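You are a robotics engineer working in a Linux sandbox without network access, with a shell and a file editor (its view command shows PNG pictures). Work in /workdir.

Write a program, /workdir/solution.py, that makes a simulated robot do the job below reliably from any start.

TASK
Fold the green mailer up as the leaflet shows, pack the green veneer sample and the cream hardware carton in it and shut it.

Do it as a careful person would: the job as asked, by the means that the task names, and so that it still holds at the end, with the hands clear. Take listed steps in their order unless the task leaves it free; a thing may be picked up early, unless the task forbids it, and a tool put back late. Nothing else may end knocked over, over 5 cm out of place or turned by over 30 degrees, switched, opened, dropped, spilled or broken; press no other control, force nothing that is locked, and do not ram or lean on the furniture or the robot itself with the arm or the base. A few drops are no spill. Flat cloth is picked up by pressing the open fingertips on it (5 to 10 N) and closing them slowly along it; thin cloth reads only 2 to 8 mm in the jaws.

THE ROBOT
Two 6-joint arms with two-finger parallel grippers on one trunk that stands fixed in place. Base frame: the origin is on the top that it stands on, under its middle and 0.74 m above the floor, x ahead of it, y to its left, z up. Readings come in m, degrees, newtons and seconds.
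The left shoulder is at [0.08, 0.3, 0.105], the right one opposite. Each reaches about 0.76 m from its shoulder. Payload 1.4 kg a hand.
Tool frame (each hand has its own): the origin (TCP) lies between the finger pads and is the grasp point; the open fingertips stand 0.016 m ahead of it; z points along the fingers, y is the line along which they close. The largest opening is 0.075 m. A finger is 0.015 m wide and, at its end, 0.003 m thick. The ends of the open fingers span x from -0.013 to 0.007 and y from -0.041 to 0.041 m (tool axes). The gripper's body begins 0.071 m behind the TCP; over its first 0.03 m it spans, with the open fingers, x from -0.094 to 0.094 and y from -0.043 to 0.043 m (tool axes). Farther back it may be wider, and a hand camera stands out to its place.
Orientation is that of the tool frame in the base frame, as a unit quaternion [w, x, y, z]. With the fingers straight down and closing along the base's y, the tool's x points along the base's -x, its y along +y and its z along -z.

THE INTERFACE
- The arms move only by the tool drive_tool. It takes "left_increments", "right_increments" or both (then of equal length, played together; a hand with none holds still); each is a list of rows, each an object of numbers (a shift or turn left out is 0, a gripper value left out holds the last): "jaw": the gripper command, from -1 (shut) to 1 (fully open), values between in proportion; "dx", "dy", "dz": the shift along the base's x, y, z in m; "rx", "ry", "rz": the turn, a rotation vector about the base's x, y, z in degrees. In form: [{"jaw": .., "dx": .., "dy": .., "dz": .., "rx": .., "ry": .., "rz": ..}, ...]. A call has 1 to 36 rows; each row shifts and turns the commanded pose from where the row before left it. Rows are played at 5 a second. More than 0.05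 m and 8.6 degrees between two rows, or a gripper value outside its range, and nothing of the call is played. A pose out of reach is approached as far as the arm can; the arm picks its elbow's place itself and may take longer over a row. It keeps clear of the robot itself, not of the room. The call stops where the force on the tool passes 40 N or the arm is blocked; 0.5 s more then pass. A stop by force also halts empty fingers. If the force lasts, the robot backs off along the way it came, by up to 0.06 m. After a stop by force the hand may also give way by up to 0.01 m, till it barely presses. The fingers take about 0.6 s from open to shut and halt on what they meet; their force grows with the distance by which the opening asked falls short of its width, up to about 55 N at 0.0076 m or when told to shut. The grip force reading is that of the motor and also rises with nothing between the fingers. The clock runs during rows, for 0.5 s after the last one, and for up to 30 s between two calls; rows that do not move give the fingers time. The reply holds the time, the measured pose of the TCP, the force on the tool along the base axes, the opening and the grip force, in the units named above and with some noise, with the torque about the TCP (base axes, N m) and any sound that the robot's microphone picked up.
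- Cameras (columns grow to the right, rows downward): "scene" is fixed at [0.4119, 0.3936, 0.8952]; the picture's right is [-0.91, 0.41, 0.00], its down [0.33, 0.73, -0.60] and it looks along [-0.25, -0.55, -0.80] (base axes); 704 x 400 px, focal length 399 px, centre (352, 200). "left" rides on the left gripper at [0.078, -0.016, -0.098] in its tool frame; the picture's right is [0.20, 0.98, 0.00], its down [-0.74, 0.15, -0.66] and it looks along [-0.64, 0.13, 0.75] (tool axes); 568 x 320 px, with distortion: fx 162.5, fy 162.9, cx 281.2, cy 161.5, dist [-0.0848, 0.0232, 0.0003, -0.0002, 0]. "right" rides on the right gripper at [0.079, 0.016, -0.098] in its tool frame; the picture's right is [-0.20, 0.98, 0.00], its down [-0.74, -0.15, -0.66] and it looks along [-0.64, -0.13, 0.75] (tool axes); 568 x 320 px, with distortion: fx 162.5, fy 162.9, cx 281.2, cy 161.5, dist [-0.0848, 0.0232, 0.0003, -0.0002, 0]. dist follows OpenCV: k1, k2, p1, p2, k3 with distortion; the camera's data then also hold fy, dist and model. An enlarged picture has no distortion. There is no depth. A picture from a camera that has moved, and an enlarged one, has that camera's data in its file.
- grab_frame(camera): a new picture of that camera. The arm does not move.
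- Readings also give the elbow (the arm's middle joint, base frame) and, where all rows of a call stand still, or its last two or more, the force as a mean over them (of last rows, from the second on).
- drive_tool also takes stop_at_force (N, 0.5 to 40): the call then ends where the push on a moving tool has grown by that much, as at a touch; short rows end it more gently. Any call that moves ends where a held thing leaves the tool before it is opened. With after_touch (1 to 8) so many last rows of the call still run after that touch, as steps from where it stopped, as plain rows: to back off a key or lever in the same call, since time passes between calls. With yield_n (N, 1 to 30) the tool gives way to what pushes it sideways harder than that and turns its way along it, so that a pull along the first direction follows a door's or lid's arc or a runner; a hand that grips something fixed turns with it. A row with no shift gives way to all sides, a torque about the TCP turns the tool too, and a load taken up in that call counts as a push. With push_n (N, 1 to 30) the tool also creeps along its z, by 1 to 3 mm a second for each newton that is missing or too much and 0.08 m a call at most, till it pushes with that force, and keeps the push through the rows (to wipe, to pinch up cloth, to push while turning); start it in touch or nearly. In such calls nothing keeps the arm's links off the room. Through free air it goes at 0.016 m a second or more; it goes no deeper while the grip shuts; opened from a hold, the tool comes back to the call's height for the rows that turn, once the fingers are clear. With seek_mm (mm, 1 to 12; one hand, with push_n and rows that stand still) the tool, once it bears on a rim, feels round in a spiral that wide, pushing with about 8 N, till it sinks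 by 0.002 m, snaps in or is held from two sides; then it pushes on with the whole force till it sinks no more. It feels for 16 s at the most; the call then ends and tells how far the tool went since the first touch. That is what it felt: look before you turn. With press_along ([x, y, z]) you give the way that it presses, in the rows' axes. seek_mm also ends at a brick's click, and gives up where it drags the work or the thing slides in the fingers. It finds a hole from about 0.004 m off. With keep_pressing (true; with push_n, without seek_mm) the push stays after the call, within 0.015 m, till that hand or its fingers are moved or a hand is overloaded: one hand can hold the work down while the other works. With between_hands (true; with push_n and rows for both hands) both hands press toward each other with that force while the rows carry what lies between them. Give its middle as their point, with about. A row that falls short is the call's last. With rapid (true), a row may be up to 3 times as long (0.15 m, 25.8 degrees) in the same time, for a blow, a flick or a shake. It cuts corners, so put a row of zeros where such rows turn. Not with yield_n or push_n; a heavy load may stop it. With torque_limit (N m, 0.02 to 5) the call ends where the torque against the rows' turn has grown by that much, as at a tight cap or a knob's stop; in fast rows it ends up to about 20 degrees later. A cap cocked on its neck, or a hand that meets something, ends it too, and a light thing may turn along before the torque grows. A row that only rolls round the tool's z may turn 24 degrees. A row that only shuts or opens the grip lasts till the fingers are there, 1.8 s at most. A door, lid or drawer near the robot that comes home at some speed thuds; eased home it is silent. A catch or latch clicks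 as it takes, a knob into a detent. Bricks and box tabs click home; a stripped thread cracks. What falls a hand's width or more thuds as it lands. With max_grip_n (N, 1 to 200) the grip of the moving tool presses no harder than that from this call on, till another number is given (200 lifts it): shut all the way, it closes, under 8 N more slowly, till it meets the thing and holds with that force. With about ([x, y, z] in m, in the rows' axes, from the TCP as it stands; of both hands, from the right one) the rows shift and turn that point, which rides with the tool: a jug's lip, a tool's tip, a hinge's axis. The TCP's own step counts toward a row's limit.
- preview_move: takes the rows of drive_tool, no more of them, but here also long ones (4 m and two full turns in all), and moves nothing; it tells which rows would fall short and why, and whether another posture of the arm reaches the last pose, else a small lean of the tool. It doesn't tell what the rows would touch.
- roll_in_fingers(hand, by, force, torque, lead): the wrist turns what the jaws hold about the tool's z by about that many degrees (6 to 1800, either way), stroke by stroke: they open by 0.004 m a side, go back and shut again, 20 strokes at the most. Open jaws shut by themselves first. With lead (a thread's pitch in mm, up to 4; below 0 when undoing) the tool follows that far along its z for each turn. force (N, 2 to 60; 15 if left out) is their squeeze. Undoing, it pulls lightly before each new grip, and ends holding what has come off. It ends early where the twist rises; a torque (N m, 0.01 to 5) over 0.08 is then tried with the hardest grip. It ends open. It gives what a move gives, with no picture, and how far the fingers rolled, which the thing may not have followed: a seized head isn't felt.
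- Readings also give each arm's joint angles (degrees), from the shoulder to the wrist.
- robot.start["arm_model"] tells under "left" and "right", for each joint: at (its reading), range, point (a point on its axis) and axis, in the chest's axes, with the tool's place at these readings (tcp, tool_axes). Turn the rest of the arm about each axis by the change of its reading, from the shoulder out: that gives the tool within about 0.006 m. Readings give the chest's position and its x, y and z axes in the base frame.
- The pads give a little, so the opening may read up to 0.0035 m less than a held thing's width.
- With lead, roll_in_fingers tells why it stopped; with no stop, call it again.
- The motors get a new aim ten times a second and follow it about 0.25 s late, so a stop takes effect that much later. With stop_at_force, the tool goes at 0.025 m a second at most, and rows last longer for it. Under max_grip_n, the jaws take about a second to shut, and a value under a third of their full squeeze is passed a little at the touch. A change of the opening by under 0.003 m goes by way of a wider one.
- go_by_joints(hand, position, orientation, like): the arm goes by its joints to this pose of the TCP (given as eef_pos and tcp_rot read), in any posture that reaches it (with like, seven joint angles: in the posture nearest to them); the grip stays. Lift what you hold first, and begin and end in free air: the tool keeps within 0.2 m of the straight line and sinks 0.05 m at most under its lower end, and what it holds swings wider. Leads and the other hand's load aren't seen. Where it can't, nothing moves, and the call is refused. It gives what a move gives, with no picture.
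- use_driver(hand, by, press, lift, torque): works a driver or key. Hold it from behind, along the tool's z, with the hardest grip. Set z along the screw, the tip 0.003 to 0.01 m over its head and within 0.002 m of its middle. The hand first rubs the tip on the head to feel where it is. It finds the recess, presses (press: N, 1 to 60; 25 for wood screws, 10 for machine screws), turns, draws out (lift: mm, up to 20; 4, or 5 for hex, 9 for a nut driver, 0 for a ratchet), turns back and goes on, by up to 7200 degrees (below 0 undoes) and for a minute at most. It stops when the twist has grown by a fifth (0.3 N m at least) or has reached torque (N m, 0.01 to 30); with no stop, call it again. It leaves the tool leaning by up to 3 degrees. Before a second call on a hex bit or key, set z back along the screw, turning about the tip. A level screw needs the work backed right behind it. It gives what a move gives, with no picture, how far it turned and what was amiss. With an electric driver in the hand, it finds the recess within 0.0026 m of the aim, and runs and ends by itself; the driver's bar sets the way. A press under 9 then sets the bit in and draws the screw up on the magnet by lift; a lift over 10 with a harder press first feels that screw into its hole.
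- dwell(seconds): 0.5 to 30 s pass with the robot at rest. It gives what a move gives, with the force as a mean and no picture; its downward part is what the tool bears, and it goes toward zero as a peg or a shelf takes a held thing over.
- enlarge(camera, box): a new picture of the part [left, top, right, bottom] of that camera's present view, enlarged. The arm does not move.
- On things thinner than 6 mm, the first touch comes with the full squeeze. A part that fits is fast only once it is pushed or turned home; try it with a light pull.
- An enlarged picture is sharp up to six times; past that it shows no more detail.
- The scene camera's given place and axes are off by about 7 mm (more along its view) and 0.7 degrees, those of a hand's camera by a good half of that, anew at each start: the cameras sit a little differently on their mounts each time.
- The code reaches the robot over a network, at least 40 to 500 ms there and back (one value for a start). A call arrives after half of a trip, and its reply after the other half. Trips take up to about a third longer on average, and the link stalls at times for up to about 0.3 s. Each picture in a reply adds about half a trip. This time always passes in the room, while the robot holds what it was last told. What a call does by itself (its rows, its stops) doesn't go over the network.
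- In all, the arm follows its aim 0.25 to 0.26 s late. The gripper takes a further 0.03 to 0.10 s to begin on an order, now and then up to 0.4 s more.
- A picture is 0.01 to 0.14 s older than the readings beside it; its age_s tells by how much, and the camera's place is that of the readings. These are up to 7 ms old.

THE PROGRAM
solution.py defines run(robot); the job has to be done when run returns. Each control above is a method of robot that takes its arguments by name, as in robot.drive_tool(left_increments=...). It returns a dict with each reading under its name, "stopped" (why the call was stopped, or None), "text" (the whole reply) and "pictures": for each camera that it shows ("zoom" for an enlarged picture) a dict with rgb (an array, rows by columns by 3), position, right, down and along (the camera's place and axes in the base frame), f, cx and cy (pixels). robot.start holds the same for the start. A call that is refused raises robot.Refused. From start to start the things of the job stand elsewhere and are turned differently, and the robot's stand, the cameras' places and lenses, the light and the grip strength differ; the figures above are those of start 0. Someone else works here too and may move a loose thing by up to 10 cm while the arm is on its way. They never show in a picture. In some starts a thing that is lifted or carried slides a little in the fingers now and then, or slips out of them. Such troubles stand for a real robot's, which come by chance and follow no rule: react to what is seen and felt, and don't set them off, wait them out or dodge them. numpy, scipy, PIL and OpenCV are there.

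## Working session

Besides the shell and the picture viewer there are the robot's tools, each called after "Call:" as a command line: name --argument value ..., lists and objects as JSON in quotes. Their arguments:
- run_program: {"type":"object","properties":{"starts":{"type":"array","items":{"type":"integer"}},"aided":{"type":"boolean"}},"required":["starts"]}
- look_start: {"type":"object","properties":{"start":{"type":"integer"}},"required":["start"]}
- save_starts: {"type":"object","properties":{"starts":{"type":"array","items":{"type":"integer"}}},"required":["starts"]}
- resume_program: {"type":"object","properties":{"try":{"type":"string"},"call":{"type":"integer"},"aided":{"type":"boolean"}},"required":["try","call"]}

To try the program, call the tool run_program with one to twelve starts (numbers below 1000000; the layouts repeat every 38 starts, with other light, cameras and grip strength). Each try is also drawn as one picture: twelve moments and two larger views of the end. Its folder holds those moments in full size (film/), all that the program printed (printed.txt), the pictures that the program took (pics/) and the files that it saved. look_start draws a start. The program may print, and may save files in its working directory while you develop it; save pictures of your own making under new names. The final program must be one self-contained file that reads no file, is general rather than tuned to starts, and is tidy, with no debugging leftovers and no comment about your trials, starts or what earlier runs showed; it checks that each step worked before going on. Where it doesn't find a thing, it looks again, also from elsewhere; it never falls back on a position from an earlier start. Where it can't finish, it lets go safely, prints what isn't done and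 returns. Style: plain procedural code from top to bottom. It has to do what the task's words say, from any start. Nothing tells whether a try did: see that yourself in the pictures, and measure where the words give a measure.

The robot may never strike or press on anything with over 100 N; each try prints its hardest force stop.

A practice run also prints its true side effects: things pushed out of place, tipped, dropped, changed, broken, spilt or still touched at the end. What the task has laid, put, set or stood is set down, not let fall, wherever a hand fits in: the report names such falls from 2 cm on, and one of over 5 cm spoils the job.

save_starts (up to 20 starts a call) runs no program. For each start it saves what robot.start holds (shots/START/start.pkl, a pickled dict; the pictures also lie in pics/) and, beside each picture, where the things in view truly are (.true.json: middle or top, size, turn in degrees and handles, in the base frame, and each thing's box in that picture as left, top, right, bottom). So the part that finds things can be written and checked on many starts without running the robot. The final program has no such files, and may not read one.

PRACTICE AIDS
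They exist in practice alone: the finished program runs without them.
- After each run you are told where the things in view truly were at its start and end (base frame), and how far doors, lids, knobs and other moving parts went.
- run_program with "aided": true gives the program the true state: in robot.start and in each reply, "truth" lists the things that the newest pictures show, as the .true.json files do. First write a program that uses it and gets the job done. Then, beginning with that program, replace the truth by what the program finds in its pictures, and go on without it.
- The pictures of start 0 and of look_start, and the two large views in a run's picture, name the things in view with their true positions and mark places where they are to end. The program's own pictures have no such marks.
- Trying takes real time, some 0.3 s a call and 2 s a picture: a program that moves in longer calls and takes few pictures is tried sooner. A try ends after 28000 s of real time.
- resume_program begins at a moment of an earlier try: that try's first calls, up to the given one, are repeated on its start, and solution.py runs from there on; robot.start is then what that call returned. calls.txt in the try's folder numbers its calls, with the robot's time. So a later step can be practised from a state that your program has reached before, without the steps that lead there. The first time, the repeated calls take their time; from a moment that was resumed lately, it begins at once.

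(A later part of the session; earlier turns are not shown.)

```bash
cd /workdir && cat src/9_run.py src/3_move.py
```

```text
# ---------------------------------------------------------------- the job

def free_hands():
    """Let go of everything and draw both hands back; the hand that holds the mailer first lays it down."""
    stand_still()
    holder = STATE['hold'] and opening(STATE['hold'][0]) > 0.0008 and STATE['hold'][0]
    for hand in sorted(SIDE, key=lambda hand: hand == holder):
        try:
            if hand == holder:
                STATE['way'][hand]['width'] = 0
                release()
            elif arm_room(hand, joints(hand), opening(hand), STATE['box']) < 0.02:
                let_go(hand)
        except Trouble:
            let_go(hand)
    STATE['hold'] = None
    for hand in SIDE:
        settle(hand)


def attempt(action, *arguments, **options):
    """Do something; where it goes wrong, free the hands. Tells whether it ran through."""
    try:
        action(*arguments, **options)
        return True
    except (Trouble, STATE['robot'].Refused) as trouble:
        print('%s: %s.' % (action.__name__.replace('_', ' ').capitalize(), trouble))
        free_hands()
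        return False


def try_step(action, name, *unsure):
    """Try the action and look at its outcome; after a mishap, find the mailer anew. Tells whether the action ran through."""
    done = attempt(action, name)
    if not (done and attempt(look, *unsure, hand=STATE['worker'])):
        hand = nearer_hand(box_pose())
        if not attempt(look, *unsure, 'front', 'back', hand=hand):
            rest(hand)
            look(*unsure, 'front', 'back', hand=OTHER[hand])
    return done


def fold(action, name, least=None, tries=5):
    """Repeat the action till the named panel is seen to stand at the least angle or more, or else till it is felt to be folded."""
    while STATE['box'][name] < least if least else name not in STATE['folded']:
        if not tries:
            raise Trouble('the %s panel is not folded' % name)
        tries -= 1
        try_step(action, name, name, *['tuck'] * (name == 'lid'))


def pack(name):
    """Put the item in till it is seen to lie in the mailer."""
    for _ in range(7):
        STATE['carried'] = None
        try_step(put_in, name)
        for hand in (STATE['worker'], OTHER[STATE['worker']], STATE['worker']) * (STATE['carried'] == name):
            attempt(see_packed, name, hand)
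            if name in STATE['packed']:
                return
            attempt(rest, hand)
    raise Trouble('the %s is not packed' % name)


def do_job():
    find_mailer()
    for name in ITEMS:
        attempt(locate, name)
    items, STATE['items'] = STATE['items'], {}
    track, STATE['items'] = np.linspace(box_pose(), back_wall_place()[3], 9), items
    for name in ITEMS:
        any(attempt(put_aside, name, track) for _ in range(4))
    fold(raise_front_wall, 'front', 56, 18)
    any(try_step(lay_between_arms, 'front', 'front') for _ in range(3))
    STATE['places'].append(box_pose())
    for hand in SIDE:
        rest(OTHER[hand])
        attempt(calibrate, hand, 4)
    fold(raise_back_wall, 'back', 20)
    fold(overfold_back_wall, 'back', 51)
    first, second = '+-' if STATE['worker'] == 'right' else '-+'
    for name in ('front ear' + first, 'back ear' + first, 'front ear' + second, 'back ear' + second):
        fold(fold_ear, name, 45)
    for tag in in_order(flap_job, second):
        fold(raise_flap, 'outer' + tag, 40)
    first, second = in_order(first_wall_job, STATE['bent wings'])
    fold(roll_first_wall, 'outer' + first)
    if second in STATE['bent wings']:
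        any(try_step(straighten_wing, 'wing' + second) for _ in range(3))
    fold(roll_second_wall, 'outer' + second)
    for tag in (second, first):
        try_step(seat_wall, 'outer' + tag)
    for name in ITEMS:
        pack(name)
    for tag in (first, second):
        fold(fold_wing, 'wing' + tag)
    fold(lay_lid, 'lid', 38)
    fold(shut_lid, 'lid', 80)
    for hand in SIDE:
        rest(hand)


def run(robot):
    STATE.update(robot=robot, reading=robot.start, error=dict.fromkeys(SIDE, ERROR_GUESS), command={}, way={}, mount={}, rest={},
                 items={}, load={}, sightings=[], pinches=[], folded=[], packed=[], clicks=0, hold=None, worker=None, chance=np.random.default_rng(0))
    STATE.update({'last seen': {}, 'bent wings': set()})
    try:
        stand_still()
        do_job()
        print('The mailer is folded, packed and shut.')
    except (Trouble, robot.Refused) as trouble:
        undone = ['folded up'] * (len(STATE['folded']) < 2) + ['packed'] * (len(STATE['packed']) < 2) + ['shut']
        print('Stopped because %s: the mailer is not %s.' % (trouble, ' or '.join(undone)))
        with suppress(Trouble, robot.Refused):
            free_hands()
            for hand in SIDE:
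                rest(hand)
# ---------------------------------------------------------------- moving

def tool_axes(along, camera_side):
    """The tool's axes from the way its fingers point and the side that its camera is on."""
    z = unit(np.asarray(along, float))
    x = unit(camera_side - z * (z @ camera_side))
    return np.column_stack([x, np.cross(z, x), z])


def leaning(to_u, to_v, camera):
    """The axes of a tool that points down, its camera at that heading, with its body leant over."""
    return turn_of([-to_v, to_u, 0]) @ tool_axes(-Z, rot(Z, camera)[:, 0])


def step(point, R, width, finger=0, force=(0, 0, 0), pace=0.03):
    """A waypoint with the fingertips' middle, or the tip of finger 1 or -1, at the point, pressing with the force."""
    at = TIP + finger * width / 2 * Y
    return dict(p=np.asarray(point, float) - R @ at, R=R, width=width, at=at, force=np.asarray(force, float), pace=pace)


def backed_off(way, distance, direction=None):
    """The waypoint drawn back along the fingers, or moved in the given direction, without its force."""
    direction = -way['R'][:, 2] if direction is None else direction
    return dict(way, p=way['p'] + distance * direction, force=np.zeros(3))


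def placed(ways, R, t):
    return [dict(way, p=t + R @ way['p'], R=R @ way['R'], force=R @ way['force']) for way in ways]


def box_pose():
    return np.array([STATE['box'][key] for key in POSE])


def at_pose(ways, pose):
    return placed(ways, rot(Z, pose[2]), np.array([*pose[:2], 0]))


def on_box(ways):
    return at_pose(ways, box_pose())


def mirrored(ways, side):
    """The waypoints for the mailer's + side, turned into those for the given side."""
    M = np.array([side, 1, 1.])
    return [dict(way, p=way['p'] * M, R=M[:, None] * way['R'] * [1, side, 1], at=way['at'] * [1, side, 1],
                 force=way['force'] * M) for way in ways]


def between(a, b, share):
    way = {key: a[key] + (b[key] - a[key]) * share for key in ('p', 'width', 'at', 'force', 'pace')}
    return dict(way, R=turn_of(turn_between(a['R'], b['R']) * share) @ a['R'])


def pressing(hand, q, at, force):
    """The joint commands that make the force: the soft joints are aimed past their places, though not too far."""
    p, R, places, axes = true_forward(hand, q)
    torques = joint_torques(places, axes, p + (R @ at[..., None])[..., 0], force)
    past = (MOTOR_GIVE + LINK_GIVE) * torques
    depth = (np.radians(past) * torques).sum(-1, keepdims=True) / np.maximum(np.linalg.norm(force, axis=-1, keepdims=True), 0.1)
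    return q + past * 0.105 / np.maximum(depth, 0.105)


def postures(hand, ways):
    p, R, at, force = (np.array([way[key] for way in ways]) for key in ('p', 'R', 'at', 'force'))
    return pressing(hand, true_inverse(hand, p, R), at, force)


def way_at(hand, q, width=OPEN):
    p, R = true_forward(hand, q)[:2]
    return step(p + R @ TIP, R, width)


def lag(hand):
    """How far the fingertips have stayed behind their waypoint."""
    p, R = true_forward(hand, joints(hand))[:2]
    return np.linalg.norm(p - STATE['way'][hand]['p'] + (R - STATE['way'][hand]['R']) @ TIP)


def take_pose(hand):
    """Take the pose where the hand stands as the one last commanded."""
    STATE['command'][hand] = joints(hand)
    STATE['way'][hand] = way_at(hand, joints(hand), opening(hand))


def settle(hand):
    """Command the hand's pose outright, so that the next shifts start from a known pose."""
    p, R = forward(hand, STATE['command'][hand])[:2]
    x, y, z, w = Rotation.from_matrix(R).as_quat()
    with suppress(STATE['robot'].Refused):
        STATE['reading'] = STATE['robot'].go_by_joints(hand=hand, position=p.tolist(), orientation=[w, x, y, z],
                                                       like=np.insert(STATE['command'][hand], 2, 0).tolist())


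def stand_still():
    STATE['grips'] = {}
    for hand in SIDE:
        take_pose(hand)
        settle(hand)


def only_lags(reply):
    """Whether the call was stopped only because an arm that touches nothing trailed its command."""
    return 'blocked' in (reply['stopped'] or '') and 'something' not in reply['text']


def take_up_again():
    """After a stop, bring both hands back to what they were last commanded."""
    wanted = dict(STATE['command'])
    for hand in SIDE:
        STATE['command'][hand] = joints(hand)
        settle(hand)
    tracks = in_short_rows({hand: (np.linspace(STATE['command'][hand], wanted[hand], 4)[1:], [0] * 3) for hand in SIDE})
    rows = {hand + '_increments': rows_for(hand, q) for hand, (q, _) in tracks.items()}
    STATE.update(reading=STATE['robot'].drive_tool(**rows), command=wanted)
    if only_lags(STATE['reading']):
        for hand in SIDE:
            settle(hand)
    elif STATE['reading']['stopped']:
        stand_still()
        raise Trouble('a move was cut short')


def rows_for(hand, q, widths=None):
    """The rows that lead through the postures; without widths, the jaws stay as they are."""
    p, R = forward(hand, np.vstack([STATE['command'][hand], q]))[:2]
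    numbers = np.c_[np.diff(p, axis=0), turn_between(R[:-1], R[1:])]
    if widths is not None:
        numbers = np.c_[numbers, np.clip(np.array(widths) / OPEN * 2 - 1, -1, 1)]
    return [dict(zip(('dx', 'dy', 'dz', 'rx', 'ry', 'rz', 'jaw'), row)) for row in numbers.tolist()]


def in_short_rows(tracks):
    """The tracks, with more postures put in where a step is too long for one row."""
    whole = {hand: np.c_[np.vstack([STATE['command'][hand], q]), np.r_[widths[0], widths]] for hand, (q, widths) in tracks.items()}
    parts = 1
    for hand, track in whole.items():
        p, R = forward(hand, track[:, :6])[:2]
        size = np.maximum(np.linalg.norm(np.diff(p, axis=0), axis=1) / 0.049, np.linalg.norm(turn_between(R[:-1], R[1:]), axis=1) / 8.4)
        parts = np.maximum(parts, np.where(size < 1, 1, size + 1.2).astype(int))
    fine = {hand: np.vstack([np.linspace(a, b, n + 1)[1:] for a, b, n in zip(track, track[1:], parts)]) for hand, track in whole.items()}
    return {hand: (track[:, :6], track[:, 6]) for hand, track in fine.items()}


def play(tracks, **options):
    """Send each hand's postures and openings, one a row. The move goes on if card gives way in the jaws or a free arm only lags."""
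    for hand, (q, widths) in tracks.items():
        if joint_room(q[-1]) < 0 or joint_room(q).min() < min(0, joint_room(STATE['command'][hand])) - 0.5:
            raise Trouble('the %s arm cannot reach a pose' % hand)
    tracks = in_short_rows(tracks)
    done, count = 0, len(tracks[hand][0])
    while done < count:
        rows = {hand + '_increments': rows_for(hand, q[done:done + 36], widths[done:done + 36]) for hand, (q, widths) in tracks.items()}
        reply = STATE['reading'] = STATE['robot'].drive_tool(**rows, **options)
        STATE['clicks'] += reply['text'].count('click')
        unloaded = only_lags(reply) and max(np.linalg.norm(reply[hand + '_contact_force']) for hand in tracks) < 20
        gave_way = re.search(r'row (\d+).*(held thing left%s)' % ('|blocked' * bool(unloaded)), reply['stopped'] or '')
        slipped = any(opening(hand) < least for hand, least in STATE['grips'].items())
        if slipped or reply['stopped'] and not gave_way or 'out of reach' in reply['text']:
            stand_still()
            raise Trouble('the load has slipped out of the jaws' if slipped else 'a move was cut short')
        done = min(count, done + (int(gave_way[1]) if gave_way else 36))
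        for hand, (q, widths) in tracks.items():
            STATE['command'][hand] = q[done - 1]
        if gave_way:
            take_up_again()


def move_hands(paths, rest=0, **options):
    """Take the hands through their waypoints together, on straight lines."""
    fine = {hand: [STATE['way'][hand]] for hand in paths}
    for goals in zip(*paths.values()):
        legs = [(hand, fine[hand][-1], goal) for hand, goal in zip(paths, goals)]
        count = max(max(np.linalg.norm(b['p'] - a['p']), np.linalg.norm(turn_between(a['R'], b['R'])) / 250,
                        abs(b['width'] - a['width'])) / b['pace'] + np.linalg.norm(b['force'] - a['force']) / 5
                    for _, a, b in legs)
        for hand, a, b in legs:
            fine[hand] += [between(a, b, share) for share in np.linspace(0, 1, int(count + 0.99) + 1)[1:-1]] + [b]
    fine = {hand: ways[1:] + ways[-1:] * rest for hand, ways in fine.items()}
    play({hand: (postures(hand, ways), [way['width'] for way in ways]) for hand, ways in fine.items()}, **options)
    for hand, ways in fine.items():
        STATE['way'][hand] = ways[-1]


def move(hand, ways, rest=0, **options):
    move_hands({hand: ways}, rest, **options)


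def route(hand, goal, width, gap=0.02):
    """Postures that lead through free air to the goal, or None."""
    start, other = STATE['command'][hand], arm_balls(OTHER[hand], joints(OTHER[hand]), OPEN)

    def gaps(q):
        return arm_gaps(hand, q, opening(hand) if hand in STATE['load'] else width, STATE['box'], other)
    first, last = np.minimum(gaps(np.array([start, goal])) - 0.002, gap)

    def free(q):
        away = [abs(q - end).max(-1, keepdims=True) * 0.0006 for end in (start, goal)]
        return (gaps(q) > np.minimum(gap, np.minimum(first + away[0], last + away[1]))).all((0, -1))
    if free(np.linspace(start, goal, 50)):
        return [start, goal]
    rng = np.random.default_rng(0)
    for spread in (10, 15, 20, 25, 30, 40, 50):
        ends = np.linspace(start, goal, 9)[rng.integers(0, 4, (150, 2)) + [0, 5]]
        bends = np.clip(ends + spread * (rng.normal(size=(150, 1, 6)) + 0.5 * rng.normal(size=ends.shape)),
                        JOINT_LOW + 4, JOINT_HIGH - 4)
        tries = np.concatenate([0 * bends[:, :1] + start, bends, 0 * bends[:, :1] + goal], 1)
        for count in (2, 7):
            tries = tries[free(np.linspace(tries[:, :-1], tries[:, 1:], count)).all(1)]
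        for corners in tries[np.argsort(abs(np.diff(tries, axis=1)).max(2).sum(1))]:
            if free(np.linspace(corners[:-1], corners[1:], 40)).all():
                return list(corners)
    return None


def travel(hand, way):
    """Go through free air to the waypoint."""
    goal = postures(hand, [way])[0]
    corners = route(hand, goal, way['width']) or route(hand, goal, way['width'], 0.007)
    if corners is None:
        raise Trouble('the %s arm finds no free way' % hand)
    q = np.vstack([np.linspace(a, b, 100) for a, b in zip(corners, corners[1:])])
    p, R = forward(hand, q)[:2]
    effort = np.max([np.linalg.norm(np.diff(p, axis=0), axis=1) / 0.04, abs(np.diff(q, axis=0)).max(1) / 9,
                     np.linalg.norm(turn_between(R[:-1], R[1:]), axis=1) / 8], 0)
    effort = np.r_[0, np.cumsum(effort)]
    marks = np.linspace(0, effort[-1], int(effort[-1]) + 2)[1:]
    q = np.column_stack([np.interp(marks, effort, column) for column in q.T])
    play({hand: (q, np.where(marks < marks[-1] / 3, min(way['width'], STATE['way'][hand]['width']), way['width']))})
    STATE['way'][hand] = way
    if lag(hand) > 0.012:
        settle(hand)


def visit(hand, ways, **options):
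    travel(hand, ways[0])
    move(hand, ways[1:], **options)


def let_go(hand):
    """Open the fingers a little and draw them back."""
    take_pose(hand)
    way = dict(STATE['way'][hand], width=min(OPEN, opening(hand) + 0.02))
    for distance in (0.07, 0.04, 0.02, 0):
        away = backed_off(way, distance, unit(Z - 2 * way['R'][:, 2]))
        if joint_room(postures(hand, [away])[0]) > 0:
            return move(hand, [way, way, away])
```

```bash
cd /workdir && ./lt 90 28 45-80 | cut -c1-330; ls -d runs/090* tries/090* 2>/dev/null | head -3; cat lt | head -20
```

```text
.45 mo138 r[1 -2 -2]F[0 1 0]w62; moved#45 h r; >#45 raise_front_wall; l#48 r 0.93 M21,-20,79 e0,0,0; ! 50 stopped in row 29 (right hand): the held thing left the tool; .54 ra808 r[-2 1 -1]F[0 2 -1]w75 F=12; l#57 r 0.92 M20,-20,79 e-1,-1,0; >#57 raise_front_wall; ! 59 right hand out of reach (row 30: the arm would meet the robot'
runs/090_start16
runs/090_start28
runs/090_start29
#!/usr/bin/env python3
"""./lt RUN START [from-to ...]: compact log; without ranges the steps and the lines round the first trouble"""
import sys,glob,re
L=[re.sub(r'\.([] ])',r'\1',re.sub(' +',' ',l.strip()).replace('[ ','[').replace(' ]',']')) for l in open(glob.glob('/workdir/runs/%03d_start%s'%(int(sys.argv[1]),sys.argv[2]))[0]+'/log.txt')]
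N=[];n=0
for l in L:
    m=re.search(r'(?:#|^\.|^! )(\d+)',l); n=int(m[1]) if m else n; N.append(n)
if sys.argv[3:]:
    for r in sys.argv[3:]: a,b=map(int,r.split('-')); print('; '.join(l for l,n in zip(L,N) if a<=n<=b))
else:
    o=[]
    for l in L:
        if not l: continue
        if l[0]=='>': w=l.split(); o.append(w[0][1:]+''.join(p[:2] for p in w[1].split('_'))+(w[2][0]+w[-1][-1] if w[2:] else ''))
        elif 'no place where both' in l or l.endswith('was blocked') and 'leant' not in l: pass
        elif l.startswith('TROUBLE'): o.append(' '.join(l.split()[:-1])[6:50].upper())
        elif l[0]=='!' and 'held thing' not in l: o.append(l[:60])
        elif l[:2]=='l#' and float(l.split()[2])<.7: o.append(' '.join(l.split()[:3]))
        elif l[:3] in('END','dra','Tra'): o.append(l[:22])
    print(sys.argv[2]+':',' '.join(o))
```

```bash
cd /workdir && cat src/8_steps.py
```

```text
# ---------------------------------------------------------------- holding and sliding the mailer

def held(wall, **options):
    """The holding hand's waypoint, for the pose at which it has the mailer."""
    return at_pose([front_hold(STATE['hold'], wall, **options)], STATE['held at'])[0]


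def hold_wall(wall, **options):
    move(STATE['hold'][0], [held(wall, **options)], rest=1)
    STATE['box']['front'] = wall


def release(kept_upright=False):
    """Let go of the front wall; it springs back unless something keeps it upright."""
    if STATE['hold']:
        wall = 84 if kept_upright else easy_wall() if STATE['folded'] else min(68, STATE['box']['front'])
        hold = STATE['hold']
        STATE.update(hold=None, grips={})
        STATE['box']['front'] = wall if wall > 80 else min(60, wall)
        away, astride, shut = at_pose(hold_path(hold, wall)[:3], STATE['held at'])
        move(hold[0], [shut, astride, astride, away])


def take_hold(hold):
    if hold != STATE['hold']:
        if STATE['hold']:
            release()
            rest(OTHER[hold[0]])
            look('front', hand=hold[0])
        if STATE['box']['front'] < 42:
            raise_front_wall('front')
            look('front', hand=STATE['worker'])
        rest(OTHER[hold[0]])
        path, lower = hold_path(hold, easy_wall()), hold_path(hold, 57)
        if STATE['box']['front'] < 54 and room_at(hold[0], lower[:3], box_pose()[None])[0] > 1:
            path = lower + path[-1:]
        visit(hold[0], on_box(path), rest=1, max_grip_n=200)
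        if not 0.001 < opening(hold[0]) < 0.005:
            raise Trouble('the front wall is not in the jaws')
        STATE.update({'hold': hold, 'held at': box_pose(), 'grips': {hold[0]: 0.0008}})
        STATE['box']['front'] = easy_wall()


def lift_free():
    """Lift the mailer off what it has caught on, and set it down again."""
    hand, wall = STATE['hold'][0], STATE['box']['front']
    move(hand, [held(52, lift=0.11) if STATE['box']['back'] < 20 else held(wall, lift=0.03)], rest=3)
    hold_wall(wall)


def bring(goal, last_hold=None):
    """Slide the mailer to the goal by its front wall, changing the hold where an arm runs out of room."""
    for _ in range(9):
        if lies_at(goal):
            return
        stroke = next_stroke(goal, last_hold)
        if not stroke:
            drag_toward(goal)
            continue
        (hold, count, poses), wall = stroke, easy_wall()
        take_hold(hold)
        rest(OTHER[hold[0]])
        offset = STATE['held at'] - box_pose()
        move(hold[0], [held(wall)] + [at_pose([front_hold(hold, wall)], pose + offset)[0] for pose in poses[1:count]], rest=1)
        STATE.update({'held at': poses[count - 1] + offset, 'box': dict(lying_at(poses[count - 1], STATE['box']), front=wall)})
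        if lag(hold[0]) > 0.012:
            lift_free()
        look()
    raise Trouble('the mailer does not come to where it is needed')


def arrange(jobs, helps, **angles):
    """Lay the mailer where one of the jobs can be done, and give that job and the hold for it."""
    job, hold, goal = reachable_place(jobs, helps, **angles)[:3]
    bring(goal, hold)
    return (*job, hold)


def in_order(job_for, favoured):
    """The two sides in the order for a job: a favoured one first, unless the other leaves the arms far more room."""
    rooms = dict.fromkeys('+-', 0)
    for tag in rooms:
        with suppress(Trouble):
            rooms[tag] = reachable_place(*job_for(tag))[3] * (2.5 if tag in favoured else 1)
    return sorted(rooms, key=rooms.get, reverse=True)


def side_of(name):
    return 1 if name[-1] == '+' else -1


def expect(side, **angles):
    """Note the angles that the panels on that side should now have."""
    STATE['box'].update({name.replace('_', ' ') + ('+' if side > 0 else '-'): angle for name, angle in angles.items()})


def jobs_for(ways, sides=(1, -1)):
    """The ways for the + side as jobs on the given sides, each for the hand that faces that side while the lid is away."""
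    return [(hand, -SIDE[hand], mirrored(ways, -SIDE[hand])) for hand in SIDE if -SIDE[hand] in sides]


def clear_of_mailer(hand, way):
    balls = tool_balls(hand, way['p'], way['R'], way['width'])
    return (card_distance(panel_frames(STATE['box']), balls[:, :3], NAMES[1:]) - balls[:, 3]).min() > -0.006


def drag(spots, start, goal):
    """Press a finger on one of the spots of a thing and slide that from the start to the goal."""
    release()
    poses = np.linspace(start, goal, 6)
    for spot, lean in product(spots, (20, 36)):
        options = [(hand, step(spot, leaning(*angles), 0, force=-5 * Z, pace=0.02))
                   for angles in lattice(*[(0, lean, -lean)] * 2, range(0, 360, 30)) for hand in SIDE]
        rooms = [room_at(hand, [press, backed_off(press, 0.04)], poses, 15 * press['R'][2, 2] ** 4).min()
                 * clear_of_mailer(hand, at_pose([press], start)[0]) for hand, press in options]
        if max(rooms) > 1:
            break
    else:
        raise Trouble('no hand can slide it')
    hand, press = options[np.argmax(rooms)]
    first, last = at_pose([press], start) + at_pose([press], goal)
    pull = press['force'] + 4.5 * unit(last['p'] - first['p'])
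    rest(OTHER[hand])
    STATE['worker'] = hand
    visit(hand, [backed_off(first, 0.04), backed_off(first, 0.008), dict(first, pace=0.004), dict(first, force=pull), dict(last, force=pull),
                 last, backed_off(last, 0), backed_off(last, 0.04)])


def drag_toward(goal):
    """Slide the mailer a part of the way to the goal with a finger on its bottom."""
    shift = (goal - box_pose()) * [1, 1, 0]
    if np.linalg.norm(shift) < 0.02:
        raise Trouble('there is no way to turn the mailer')
    nearer = box_pose() + shift * min(1, 0.08 / np.linalg.norm(shift))
    drag([[0, -0.01, CARD + sum(ITEMS[name][2] for name in STATE['packed'])]], box_pose(), nearer)
    STATE['box'] = lying_at(nearer, STATE['box'])
    look(hand=STATE['worker'])


# ---------------------------------------------------------------- the folds

def raise_front_wall(name):
    """Pinch the front wall up or bend it on; where no hand has room for that, drag the blank. A grip that fails gives way to another."""
    wall = STATE['box'][name]
    path = pinch_path(wall, 0.03) if wall < 35 else overfold_path(wall, 0.03)
    options = list(product(SIDE, (1, -1)))
    shifts = lattice(*[np.arange(-12, 13) * 0.02] * 2, [0])
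    poses, shifted = box_pose() + shifts, shifts.any(1)
    clear = np.minimum(np.where(shifted, mailer_room(poses), 10), hold_room(poses).max(1) - 3)
    if wall > 5:
        clear[~shifted] = 10
    rooms = np.array([room_at(hand, mirrored(path, side), poses, np.minimum(clear, 10)) for hand, side in options])
    failures = np.array([[sum(tried == option and wall < angle + 5 for tried, angle in STATE['pinches'])] for option in options])
    merits = rooms - (4 if wall < 5 else 9) * shifted - 10 * np.linalg.norm(shifts, axis=1) - 3 * failures
    k, i = np.unravel_index(np.where(rooms > 0, merits, -999).argmax(), rooms.shape)
    hand, side = options[k]
    if rooms[k, i] <= 0:
        raise Trouble('no hand reaches the front wall')
    if shifted[i]:
        drag([[0, 0.045, CARD]], box_pose(), poses[i])
        return STATE['box'].update(zip(POSE, poses[i]))
    if hand != STATE['worker']:
        STATE['worker'] = hand
        rest(OTHER[hand])
        look(hand=hand)
    STATE['pinches'].append((options[k], wall))
    ways = on_box(mirrored(path, side))
    if wall < 35:
        visit(hand, ways, max_grip_n=22)
    else:
        visit(hand, ways[:5], max_grip_n=22)
        move(hand, ways[5:], max_grip_n=200)
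    STATE['box'][name] = wall + 20 if wall < 35 else 65


def lay_between_arms(_):
    """Slide the blank to where its back wall can be raised."""
    hold, goal = back_wall_place()[2:]
    bring(goal, hold)
    release()


def raise_back_wall(name):
    """One hand lifts the blank so that the other can take a wing; then it presses the bottom down while the other folds."""
    top, (hand, side, ways), hold, goal = back_wall_place()
    bring(goal, hold)
    take_hold(hold)
    beside, astride, shut, low = on_box(ways[:4])
    travel(hand, beside)
    for lift in (0.12, 0.145, 0.095, 0.17):
        move(hold[0], [held(52, lift=lift)], rest=3)
        move(hand, [astride, shut], rest=2, max_grip_n=200)
        if opening(hand) > 0.001:
            break
        move(hand, [astride, beside])
    else:
        return hold_wall(68)
    move_hands({hand: [low], hold[0]: [held(68)]})
    STATE['box'].update({'front': 68, name: 18})
    expect(side, wing=15)
    STATE['bent wings'].add('+' if side > 0 else '-')
    release()
    press = on_box(press_path(hold, top > 100))
    visit(hold[0], press)
    move(hand, on_box(ways[4:]))
    move(hold[0], press[2::-1])
    STATE['box'][name] = 0.8 * top - 41
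    STATE['worker'] = hand


def overfold_back_wall(name):
    hand, _, ways, hold = arrange(jobs_for(back_push_path(STATE['box'][name])), lambda hold, side: press_path(hold, True), back=114)
    release()
    press = on_box(press_path(hold, True))
    travel(hand, on_box(ways)[0])
    visit(hold[0], press)
    move(hand, on_box(ways[1:]))
    move(hold[0], press[2::-1])
    STATE['box'][name] = 52


def back_wall_place():
    """How far the back wall can be folded by its wing, and the job, the hold and the mailer's pose for that."""
    choices = []
    for top, heading in ((116, 197), (97, 197), (86, 190), (84, 180)):
        with suppress(Trouble):
            choices.append((top, *best_place(jobs_for(wing_catch(heading) + back_path(top, heading)),
                                             lambda hold, side: [front_hold(hold, 52, 0.13)] + press_path(hold, top > 100))))
            if choices[-1][4] > 6:
                break
    if not choices:
        raise Trouble('there is no place where the back wall can be raised')
    return max(choices, key=lambda choice: choice[4])[:4]


def fold_ear(name):
    jobs = [job for path in ear_paths(name.split()[0]) for job in jobs_for(path, [side_of(name)])]
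    hand, _, ways, hold = arrange(jobs, lambda hold, side: [front_hold(hold, 90, press=12)])
    take_hold(hold)
    hold_wall(90, press=12)
    visit(hand, on_box(ways))
    STATE['box'][name] = 60


def flap_job(name):
    return jobs_for(flap_path(), [side_of(name)]), lambda hold, side: [front_hold(hold, 70, 0.075), front_hold(hold, 54, press=8)]


def raise_flap(name):
    """One hand lifts the blank so that the other gets under the side flap."""
    hand, _, ways, hold = arrange(*flap_job(name))
    take_hold(hold)
    ways = on_box(ways)
    visit(hand, ways[:2])
    hold_wall(70, lift=0.075)
    move(hand, ways[2:3])
    move_hands({hand: ways[3:4] * 3, hold[0]: [held(60, lift=0.025), held(54), held(54, press=8)]})
    move(hand, ways[4:])
    STATE['box'].update(front=55, back=STATE['box']['back'] - 4)
    expect(side_of(name), outer=58, front_ear=80, back_ear=72)


def first_wall_job(name):
    """The job of rolling this wall first, and the other hand's ways for it."""
    def helps(hold, side):
        holds = [front_hold(hold, 68, press=8), front_hold(hold, 84.5, press=10), hold_path(hold, 84)[0]]
        return holds + mirrored(ear_path_up(STATE['box']['back'], 87) + both_ears_path(), -side)
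    return jobs_for(roll_path(True) + latch_path() + seat_path(), [side_of(name)]), helps


def roll_first_wall(name):
    """While the rolling hand keeps the front wall upright, the other rights the back wall by an ear and then grips both ears."""
    hand, side, _, hold = arrange(*first_wall_job(name))
    if STATE['box']['back'] < 48:
        nudge_back_wall(hold[0], -side)
        hand, side, _, hold = arrange(*first_wall_job(name))
    ways, other = mirrored(roll_path(True), side), hold[0]
    take_hold(hold)
    hold_wall(68, press=8)
    visit(hand, on_box(ways[:6]), max_grip_n=200)
    hold_wall(84.5, press=10)
    move(hand, on_box(ways[6:8]))
    if lag(hand) > 0.015:
        raise Trouble('the side flap does not bend')
    release(kept_upright=True)
    expect(side, outer=90, top=35, inner=15, front_ear=90, back_ear=95)
    expect(-side, outer=54, front_ear=82)
    look(hand=other)
    ear, ears = (on_box(mirrored(path, -side)) for path in (ear_path_up(STATE['box']['back'], 87), both_ears_path()))
    visit(other, ear[:5], rest=1, max_grip_n=200)
    if opening(other) < 0.001:
        raise Trouble('the back ear is not in the jaws')
    move(other, ear[5:7], rest=1)
    if lag(other) > 0.014:
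        raise Trouble('the back wall does not come upright')
    STATE['box'].update(front=84, back=84)
    expect(-side, outer=45, back_ear=82)
    move(hand, on_box(ways[8:12]), max_grip_n=200)
    move(other, ear[7:] + ears[:5])
    lock_wall(name, hand, on_box(ways[12:]))
    move(other, ears[5:])


def nudge_back_wall(hand, side):
    """Lift the back wall a little by its ear, so that it comes to rest higher."""
    release()
    rest(OTHER[hand])
    look(hand=hand)
    ways = on_box(mirrored(ear_path_up(STATE['box']['back'], 70), side))
    visit(hand, ways + [backed_off(ways[-1], 0.06)], max_grip_n=200)
    look('front', 'back', hand=hand)


def straighten_wing(name):
    hand, _, ways, hold = arrange(jobs_for(wing_back_path(), [side_of(name)]), lambda hold, side: [front_hold(hold, 84, press=10)])
    take_hold(hold)
    hold_wall(83, press=10)
    visit(hand, on_box(ways))
    STATE['box'][name] = 0


def roll_second_wall(name):
    path = roll_path(False)
    hand, side, _, hold = arrange(jobs_for(path + latch_path() + seat_path(), [side_of(name)]), lambda hold, side: [front_hold(hold, 88, press=10)])
    take_hold(hold)
    hold_wall(82, press=10)
    ways = on_box(mirrored(path, side))
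    visit(hand, ways[:5], max_grip_n=200)
    hold_wall(88, press=10)
    lock_wall(name, hand, ways[5:])


def seat_wall(name):
    hand, side, ways, hold = arrange(jobs_for(seat_path(), [side_of(name)]), lambda hold, side: [front_hold(hold, 88, press=10)])
    take_hold(hold)
    hold_wall(88, press=10)
    visit(hand, on_box(ways), max_grip_n=200)
    expect(side, top=91, inner=89)


def lock_wall(name, hand, ways):
    """Roll the inner wall down along the ways and rub it home under a slackening grip, till its tabs click into their slots."""
    side, STATE['clicks'] = side_of(name), 0
    move(hand, ways, max_grip_n=200)
    if not 0.006 < opening(hand) < 0.014:
        raise Trouble('the side wall has not rolled over')
    lean, rub, loose, higher, *away = on_box(mirrored(latch_path(), side))
    for again in range(3):
        if not STATE['clicks']:
            move(hand, [loose, higher, dict(higher, width=0)] * bool(again) + [lean] * 4, max_grip_n=6)
            move(hand, [rub] * 5, max_grip_n=3)
    move(hand, [loose] * 2 + away, max_grip_n=200)
    expect(side, outer=90, top=82, inner=98, front_ear=90, back_ear=90)
    if not STATE['clicks']:
        visit(hand, on_box(mirrored(seat_path(), side)), max_grip_n=200)
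    if not STATE['clicks']:
        raise Trouble('the tabs have not clicked home')
    STATE['folded'].append(name)


def fold_wing(name):
    hand, _, ways, hold = arrange(jobs_for(wing_path(), [side_of(name)]), lambda hold, side: [front_hold(hold, 88, press=10)])
    take_hold(hold)
    hold_wall(88, press=10)
    visit(hand, on_box(ways[:-2]), max_grip_n=200)
    nipped = 0.004 < opening(hand) < 0.01
    move(hand, on_box(ways[-2:]))
    STATE['box'][name] = 91 if nipped else 60
    STATE['folded'] += [name] * nipped


def lay_lid(name):
    """Lay the lid over, at a place where it can be shut too."""
    if STATE['box'][name] < 15:
        paths = lid_path(0) + crease_path() + tuck_path(52, 66) + shut_path()
        STATE['worker'] = arrange(jobs_for(paths), lambda hold, side: mirrored(backing_path(), -side), lid=88)[0]
        release()
        look(hand=STATE['worker'])
    hand = STATE['worker']
    rest(OTHER[hand])
    visit(hand, on_box(mirrored(lid_path(STATE['box'][name]), -SIDE[hand])))
    STATE['box'][name] = 48


def shut_lid(name):
    """One hand creases the tuck flap and tucks it in, while the other backs the mailer."""
    hand, lid, tuck = STATE['worker'], STATE['box'][name], STATE['box']['tuck']
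    other, side = OTHER[hand], -SIDE[hand]
    if tuck < 45:
        start = [on_tuck(angle, 0, 44, 1.2 * (angle > lid + 10)) for angle in np.linspace(lid - 14, 86, 5)]
        path = crease_path() + tuck_path(52, 66) + shut_path()
    else:
        path = tuck_path(lid, tuck) + shut_path()
        start = path[:1]
    path = [way for way in path for _ in range(3)]
    backing = on_box(mirrored(backing_path() + [backer(way['force'][1]) for way in path], -side))
    rest(other)
    visit(hand, on_box(mirrored(start + start[-1:], side)))
    visit(other, backing[:2])
    move_hands({hand: on_box(mirrored(path, side)), other: backing[2:]})
    move(other, backing[:1])
    STATE['box'].update(lid=90, tuck=90)
```

```bash
cd /workdir && ./lt 90 28 20-80 | fold -w 4000; grep -n "out of reach" runs/090_start28/log.txt | cut -c1-400; ls runs/090_start28 runs/090_start28/film
```

```text
cal#27 l 10 off [-1.1 2 0.1]; loc#32 v [4 -57 151] e [-2 -0 -2]; loc#36 h [19 8 113] e [-1 0 -0]; plan l13(27,-10,-54) 1 100; .40 mo118 r[0 1 1]F[0 0 0]w48; .41 mo123 r[-1 1 -7]F[0 0 -1]w48; .42 ri099 r[-1 1 -8]F[0 0 -2]w48; .44 mo128 r[-2 0 4]F[1 0 3]w48; .45 mo138 r[1 -2 -2]F[0 1 0]w62; moved#45 h r; >#45 raise_front_wall; l#48 r 0.93 M21,-20,79 e0,0,0; ! 50 stopped in row 29 (right hand): the held thing left the tool; .54 ra808 r[-2 1 -1]F[0 2 -1]w75 F=12; l#57 r 0.92 M20,-20,79 e-1,-1,0; >#57 raise_front_wall; ! 59 right hand out of reach (row 30: the arm would meet the robot's body; short by 0.003 m and 3.0 degrees); TROUBLE#61 a move was cut short move_hands>play; state F=67; ! 65 right hand out of reach (row 5: the arm would meet the robot's body; short by 0.022 m and 0.0 degrees); TROUBLE#67 a move was cut short move_hands>play; ! 68 right hand out of reach (row 3: the arm would meet the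 robot's body; short by 0.017 m and 0.0 degrees); TROUBLE#70 a move was cut short move_hands>play; state F=36; ! 74 right hand out of reach (row 3: the arm would meet the robot's body; short by 0.016 m and 0.0 degrees); TROUBLE#76 a move was cut short move_hands>play; ! 77 right hand out of reach (row 3: the arm would meet the robot's body; short by 0.016 m and 0.0 degrees); TROUBLE#79 a move was cut short move_hands>play; END#79 t167 real235 F36 B-0 L0 T-0 o+0 t+-0 i+-0 fe+0 be+0 w+0 o-0 t--0 i--0 fe-0 be-0 w-0; cpu17 go_by 18:23 drive 39:148 grab_ 17:29 enlar 5:6
18:  ! 59 right hand out of reach (row 30: the arm would meet the robot's body; short by 0.003 m and 3.0 degrees)
21:  ! 65 right hand out of reach (row 5: the arm would meet the robot's body; short by 0.022 m and 0.0 degrees)
23:  ! 68 right hand out of reach (row 3: the arm would meet the robot's body; short by 0.017 m and 0.0 degrees)
26:  ! 74 right hand out of reach (row 3: the arm would meet the robot's body; short by 0.016 m and 0.0 degrees)
28:  ! 77 right hand out of reach (row 3: the arm would meet the robot's body; short by 0.016 m and 0.0 degrees)
runs/090_start28:
calls.txt
film
film.png
log.txt
pics
pics.pkl
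printed.txt
solution.py
states.pkl
t61.png
t70.png

runs/090_start28/film:
00_0s.png
01_6s.png
02_21s.png
03_34s.png
04_48s.png
05_66s.png
06_88s.png
07_102s.png
08_120s.png
09_137s.png
10_158s.png
11_167s.png
```

```bash
cd /workdir && cat src/1_arm.py | sed -n 1,186p; cat src/6_plan.py
```

```text
"""Fold the green mailer, pack the veneer sample and the hardware carton in it and shut it.

Lengths are in metres and angles in degrees. The mailer's own axes are u (along the front wall),
v (toward the lid) and z; a name that ends in + or - is the panel on that side of u.
"""
import re
from contextlib import suppress
from itertools import product

import cv2
import numpy as np
from scipy.spatial.transform import Rotation

X, Y, Z = np.eye(3)
SIDE = {'left': 1.0, 'right': -1.0}
OTHER = {'left': 'right', 'right': 'left'}
STATE = {}


class Trouble(Exception):
    """A step could not be done."""


# ---------------------------------------------------------------- the arms

JOINT_LOW = np.array([-148, -88, 24, -88, 2, -118.])
JOINT_HIGH = np.array([173, 118, 175, 88, 178, 118.])
MOTOR_GIVE = np.degrees(1 / np.array([80, 80, 80, 10, 10, 10.]))    # degrees per N m
LINK_GIVE = np.array([0.06, 0.06, 0.04, 0.58, 0.7, 0.7])            # the same, unseen by the motors
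TIP = np.array([-0.001, 0, 0.015])
OPEN = 0.075
# An arm's errors: six joint offsets, the camera's shift and turn, the foot's shift and tilt.
ERROR_GUESS = np.r_[np.zeros(16), -1.0]
ERROR_SPREAD = np.r_[1.2, 0.8, 0.8, 2.5, 2.5, 2.5, [0.004] * 3, [0.35] * 3, 0.012, 0.004, 0.003, 0.4, 0.6]


def sin(deg):
    return np.sin(np.radians(deg))


def cos(deg):
    return np.cos(np.radians(deg))


def unit(v):
    return v / np.linalg.norm(v, axis=-1, keepdims=True)


def rot(axis, deg):
    K = np.cross(np.eye(3), unit(np.asarray(axis, float)))
    deg = np.asarray(deg, float)[..., None, None]
    return np.eye(3) + sin(deg) * K + (1 - cos(deg)) * (K @ K)


def turn_of(vector):
    return Rotation.from_rotvec(vector, degrees=True).as_matrix()


def turn_between(R0, R1):
    return Rotation.from_matrix(R1 @ np.swapaxes(R0, -1, -2)).as_rotvec(degrees=True)


def put(points, poses):
    """Points in a thing's own axes, at each of the poses (x, y, yaw)."""
    x, y, yaw = np.moveaxis(np.asarray(poses, float), -1, 0)[..., None]
    u, v, z = points.T
    return np.stack([x + u * cos(yaw) - v * sin(yaw), y + u * sin(yaw) + v * cos(yaw), z + 0 * x], -1)


def lattice(*ranges):
    return np.stack(np.meshgrid(*ranges, indexing='ij'), -1).reshape(-1, len(ranges))


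def foot_of(hand):
    return np.array([0.06, 0.3 * SIDE[hand], 0.105])


def forward(hand, q):
    """The TCP's place and axes, and each joint's place and axis, for one or many postures."""
    s, q = SIDE[hand], np.moveaxis(np.asarray(q, float), -1, 0)
    swing = rot(Z, -s * q[0])
    pitch = swing @ rot(Y, q[1] + q[2] + q[3] - 180)
    lean = pitch @ rot(X, s * (q[4] - 90))
    R = lean @ rot(Z, s * q[5]) * [-1, 1, -1]
    shoulder = foot_of(hand) + swing @ [0.02, 0, 0]
    elbow = shoulder + swing @ rot(Y, q[1]) @ [0, 0, 0.264]
    wrist = elbow + swing @ rot(Y, q[1] + q[2] - 90) @ [0.245, 0, 0.06]
    knuckle = wrist + pitch @ [0, 0, -0.074]
    places = np.stack([shoulder - swing @ [0.02, 0, 0], shoulder, elbow, wrist, knuckle, knuckle], -2)
    axes = np.stack([-s * swing @ Z, swing @ Y, swing @ Y, swing @ Y, s * pitch @ X, s * lean @ Z], -2)
    return knuckle + R @ [0.044, 0, 0.1663], R, places, axes


def inverse(hand, p, R):
    """The joint angles for a pose of the TCP; out of reach, the elbow's falls below its range."""
    s = SIDE[hand]
    w = p - R @ [0.044, 0, 0.1663] - foot_of(hand)
    swing = np.arctan2(w[..., 1], w[..., 0])
    M = rot(Z, -np.degrees(swing)) @ R * [-1, 1, -1]
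    pitch = np.arctan2(M[..., 0, 2], M[..., 2, 2])
    lean = np.arcsin(np.clip(-M[..., 1, 2], -1, 1))
    roll = np.arctan2(M[..., 1, 0], M[..., 1, 1])
    r = np.hypot(w[..., 0], w[..., 1]) - 0.02 + 0.074 * np.sin(pitch)
    z = w[..., 2] + 0.074 * np.cos(pitch)
    upper, fore = 0.264, np.hypot(0.245, 0.06)
    c = (r * r + z * z - upper ** 2 - fore ** 2) / (2 * upper * fore)
    bend = np.arccos(np.clip(c, -1, 1))
    shoulder = np.arctan2(r, z) - np.arctan2(fore * np.sin(bend), upper + fore * np.cos(bend))
    elbow = bend + np.arctan2(0.06, 0.245)
    return np.degrees(np.stack([-s * swing, shoulder, elbow - np.maximum(c - 1, 0),
                                pitch - shoulder - elbow + np.pi, np.pi / 2 + s * lean, s * roll], -1))


def joint_room(q):
    return np.minimum(q - JOINT_LOW, JOINT_HIGH - q).min(-1)


def joint_torques(places, axes, point, force):
    return (np.cross(point[..., None, :] - places, force[..., None, :]) * axes).sum(-1)


def sag(hand, q):
    """How far the arm's weight bends each joint beyond its reading."""
    p, R, places, axes = forward(hand, q)
    loads = ((1.4, places[..., 1:3, :].mean(-2)), (1.0, places[..., 2:4, :].mean(-2)),
             (0.45, places[..., 4, :] + 0.04 * SIDE[hand] * axes[..., 4, :]),
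             (0.4, p + R @ [-0.044, 0, -0.16]), (0.7, p + R @ [-0.035, 0, -0.09]))
    return LINK_GIVE * sum(joint_torques(places, axes, middle, -9.8 * mass * Z) * (np.arange(6) <= link + 1)
                           for link, (mass, middle) in enumerate(loads))


def true_forward(hand, q):
    """Like forward, from the joints' readings to where the arm really is."""
    error, foot = STATE['error'][hand], foot_of(hand)
    tilt, shift = turn_of([*error[15:], 0]), foot + error[12:15]
    p, R, places, axes = forward(hand, q + error[:6] + sag(hand, q))
    return (p - foot) @ tilt.T + shift, tilt @ R, (places - foot) @ tilt.T + shift, axes @ tilt.T


def true_inverse(hand, p, R):
    error, foot = STATE['error'][hand], foot_of(hand)
    tilt = turn_of([*error[15:], 0])
    q = inverse(hand, (p - foot - error[12:15]) @ tilt + foot, tilt.T @ R) - error[:6]
    return q - sag(hand, q)


def read_pose(hand):
    w, *xyz = STATE['reading'][hand + '_tcp_rot']
    return np.array(STATE['reading'][hand + '_eef_pos'], float), Rotation.from_quat([*xyz, w]).as_matrix()


def joints(hand):
    return inverse(hand, *read_pose(hand))


def opening(hand):
    return STATE['reading'][hand + '_width']


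def with_radii(middles, radii):
    return np.concatenate([middles, np.broadcast_to(np.array(radii)[:, None], middles.shape[:-1] + (1,))], -1)


def tool_balls(hand, p, R, width):
    """Balls (x, y, z, radius) that cover the two fingers (4 each), the gripper's body and its camera."""
    w, s = width / 2 + 0.003, SIDE[hand]
    finger = np.array([[-0.002, w, 0.009, 0.007], [-0.011, w, -0.010, 0.018],
                       [-0.02, w, -0.04, 0.027], [-0.068, w, -0.05, 0.027]])
    tool = np.vstack([finger, finger * [1, -1, 1, 1],
                      [[-0.025, 0, -0.085, 0.048], [-0.06, 0, -0.085, 0.048], [-0.044, 0, -0.13, 0.04],
                       [-0.044, 0, -0.166, 0.045], [0.015, 0, -0.13, 0.02], [0.05, -0.01 * s, -0.122, 0.02],
                       [0.083, -0.016 * s, -0.106, 0.024]]])
    return with_radii(p[..., None, :] + tool[:, :3] @ np.swapaxes(R, -1, -2), tool[:, 3])


def arm_balls(hand, q, width):
    """Balls that cover the hand (the first 15), the upper arm (6) and the forearm."""
    p, R, places, axes = true_forward(hand, q)
    shoulder, elbow, wrist, knuckle = (places[..., j, :] for j in (1, 2, 3, 4))
    bend = elbow + 0.057 * (wrist - elbow) + 0.231 * np.cross(wrist - elbow, axes[..., 2, :])
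    links = [shoulder + (elbow - shoulder) * t for t in np.linspace(0, 1, 6)]
    links += [bend + (wrist - bend) * t for t in np.linspace(0.2, 1, 5)] + [knuckle + 0.065 * SIDE[hand] * axes[..., 4, :]]
    radii = [0.065] + [0.045] * 4 + [0.058] + [0.045] * 5 + [0.048]
    return np.concatenate([tool_balls(hand, p, R, width), with_radii(np.stack(links, -2), radii)], -2)


# ---------------------------------------------------------------- choosing where the mailer should lie

HOLDS = list(product(SIDE, (1, -1), (125, 100, 135, 85)))
PLACES = lattice(np.arange(0.12, 0.53, 0.015), np.arange(-0.45, 0.46, 0.015), range(-198, 20, 6))


def wrapped(change):
    """A change of pose, with its turn taken the short way round."""
    return change - 360 * np.round(change / 360 * Z)


def pose_distance(poses, pose):
    return np.linalg.norm(wrapped(poses - pose) * [1, 1, 0.002], axis=-1)


def room_at(hand, ways, poses, room=30.0, other=None):
    """For each pose of the ways, the arm's least room on them: in degrees at a joint or in millimetres round the arm."""
    room, turns = np.zeros(len(poses)) + room, rot(Z, poses[:, 2])
    for exact, way in product((False, True), ways):
        live = np.flatnonzero(room > 0)
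        if not len(live):
            break
        p, R = turns[live] @ way['p'] + poses[live] * [1, 1, 0], turns[live] @ way['R']
        if exact:
            q = true_inverse(hand, p, R)
            aim = pressing(hand, q, way['at'], turns[live] @ way['force'])
            room[live] = np.min([room[live], joint_room(q), joint_room(aim), 1000 * body_gap(hand, aim),
                                 1000 * arm_room(hand, q, way['width'], other=other)], 0)
        else:
            room[live[joint_room(inverse(hand, p, R)) < -3]] = 0
    return room


def mailer_room(poses):
    """For each pose, how far (mm) the mailer keeps from the things round it and, with more care, its weight from the table's edge."""
    rim = rim_points(panel_frames(lying_at(0 * Z, STATE['box'])))[::6]
    points = with_radii(put(rim, poses), [0.012] * len(rim))
    feet = [[*foot_of(hand)[:2], z, 0.055] for hand in SIDE for z in (0.03, 0.1)]
    return 1000 * np.min([leaflet_distance(points[..., :3]).min(-1) - 0.012, ball_gap(points, item_balls()),
                          ball_gap(points[..., rim[:, 2] > 0.015, :], np.vstack([POST[:8], feet])),
                          0.22 * (on_table(put(np.array([[0, 0.06, 0], [0, -0.02, 0]]), poses)).min(-1) - 0.012)], 0)


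def gap_between(hand, ways, other_ways, poses, shape):
    """For each pose, the least gap (mm) between the two arms on their ways, and between their links and the mailer."""
    turns, middles, arms = rot(Z, poses[:, 2])[:, None], poses[:, None] * [1, 1, 0], []
    for arm, path in ((hand, ways), (OTHER[hand], other_ways))[:1 + bool(other_ways)]:
        p, R = (np.array([way[key] for way in path if 'alone' not in way]) for key in 'pR')
        arms.append(arm_balls(arm, true_inverse(arm, put(p, poses), turns @ R), 0))
    links = np.concatenate(arms, 1)[:, :, 20:]
    card = card_distance(panel_frames(lying_at(0 * Z, shape)), (links[..., :3] - middles[:, None]) @ turns, NAMES[:5]) - links[..., 3]
    apart = ball_gap(*(balls.reshape(len(poses), -1, 4) for balls in arms)) if other_ways else 1
    return 1000 * np.minimum(apart - 0.008, card.min((1, 2)) + 0.01)


def best_of(places, jobs, helps, angles):
    """The job (hand, side, ways), the other hand's hold and the mailer's pose that leave the arms the most room, and that room.

    helps(hold, side) gives the ways of the other hand; the angles are those of panels that the job takes out of the arms' way.
    """
    change = wrapped(places - box_pose())
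    poses = box_pose() + np.vstack([0 * Z, change])
    effort = np.r_[-1.5, 12 * np.hypot(*change.T[:2]) + 0.02 * abs(change[:, 2])]
    best, choice = -99, None
    for hand, side, ways in jobs:
        room = room_at(hand, ways, poses, 13)
        room[room > 0] = np.minimum(room[room > 0], 2 * mailer_room(poses[room > 0]))
        for hold in (hold for hold in HOLDS if hold[0] != hand):
            other_ways = helps(hold, side)
            both = room_at(hold[0], hold_path(hold, easy_wall())[:3:2] + other_ways, poses, room)
            toll = effort + (hold != STATE['hold']) + 2 * (hold[1] == side) + 1.5 * (hold[2] != 125) + 999 * (both <= 0)
            for batch in np.array_split(np.argsort(toll - both)[:400], min(20, len(poses))):
                if both[batch[0]] - toll[batch[0]] > best:
                    least = np.minimum(both[batch], gap_between(hand, ways, other_ways, poses[batch], dict(STATE['box'], **angles)))
                    scores = least - toll[batch] - 999 * (least <= 0)
                    if scores.max() > best:
                        best, choice = scores.max(), ((hand, side, ways), hold, poses[batch[scores.argmax()]], least[scores.argmax()])
    return choice


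def best_place(jobs, helps, places=PLACES, **angles):
    """Like best_of, first among the places nearby and then ever farther."""
    for some, enough in ((places[pose_distance(places, box_pose()) < 0.07], 10), (places[::5], 10), (places, 0)):
        choice = best_of(some, jobs, helps, angles)
        if choice and choice[3] > enough:
            return choice
    raise Trouble('there is no place where both hands reach the mailer')


def lies_at(goal):
    return (abs(wrapped(goal - box_pose())) < [0.008, 0.008, 3]).all()


def reachable_place(jobs, helps, **angles):
    """Like best_place, but a place that the mailer cannot be slid to is taken only for want of another, and has no room then."""
    places, choices = PLACES, []
    with suppress(Trouble):
        while len(choices) < 4:
            job, hold, goal, room = best_place(jobs, helps, places, **angles)
            if lies_at(goal) or next_stroke(goal, hold):
                return job, hold, goal, room
            choices.append((job, hold, goal, 0))
            places = places[pose_distance(places, goal) > 0.15]
    if not choices:
        raise Trouble('there is no place where both hands reach the mailer')
    return choices[0]


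def hold_room(poses):
    """For each of the mailer's poses and each hold, the arm's room while the other arm rests."""
    resting = {hand: arm_balls(hand, STATE['rest'][hand], OPEN) for hand in SIDE}
    return np.stack([room_at(hold[0], hold_path(hold, easy_wall())[:3:2], poses, other=resting[OTHER[hold[0]]]) for hold in HOLDS], -1)


def easy_wall():
    """The angle at which the front wall is held while the mailer is moved."""
    return (68, 83, 88)[min(2, len(STATE['folded']))]


def next_stroke(goal, last_hold):
    """The hold for the next stroke on the mailer's way to the goal, the number of poses that it lasts, and the whole way; or None."""
    start, rng = box_pose(), np.random.default_rng(0)
    change = wrapped(goal - start)
    least, choice = 50, None
    for count, enough in ((1, 2.5), (100, 4.5), (500, 50)):
        changes = change - np.outer(np.arange(count) % 2, Z) * 360 * np.sign(change[2]) * (abs(change[2]) > 100)
        corners = start + np.linspace(0, 1, 4)[:, None, None] * changes
        corners[1:3, 1:] += (rng.normal(size=(count - 1, 3)) + rng.normal(size=(2, count - 1, 3))) * [0.035, 0.05, 15]
        length = (np.linalg.norm(np.diff(corners, axis=0) * [1, 1, 0.004], axis=2)).sum(0)
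        steps = int(np.median(length) / 0.075) + 1
        tracks = np.concatenate([np.linspace(a, b, steps, endpoint=False) for a, b in zip(corners, corners[1:])] + [corners[3:]])
        clear = mailer_room(tracks)
        free = (clear >= min(0, clear[0, 0]) - 1).all(0)
        if not free.any():
            continue
        tracks, length = tracks[:, free], length[free]
        room = hold_room(tracks.reshape(-1, 3))
        toll = np.where(room > 0, np.exp(-abs(room) / 3), 99).reshape(len(tracks), -1, len(HOLDS))
        to_go, swaps = toll[-1] + [last_hold not in (None, hold) for hold in HOLDS], []
        for here in toll[-2::-1]:
            stay = here + to_go
            to_go = np.minimum(stay, 1 + 3 * here + (stay + 2 * here).min(1, keepdims=True))
            swaps.insert(0, to_go < stay)
        cost = stay + length[:, None] + [hold != STATE['hold'] for hold in HOLDS]
        track, k = np.unravel_index(cost.argmin(), cost.shape)
        if cost.min() < least:
            least, choice = cost.min(), (HOLDS[k], ([swap[track, k] for swap in swaps[1:]] + [True]).index(True) + 2, tracks[:, track])
        if least < enough:
            return choice
    return None
```

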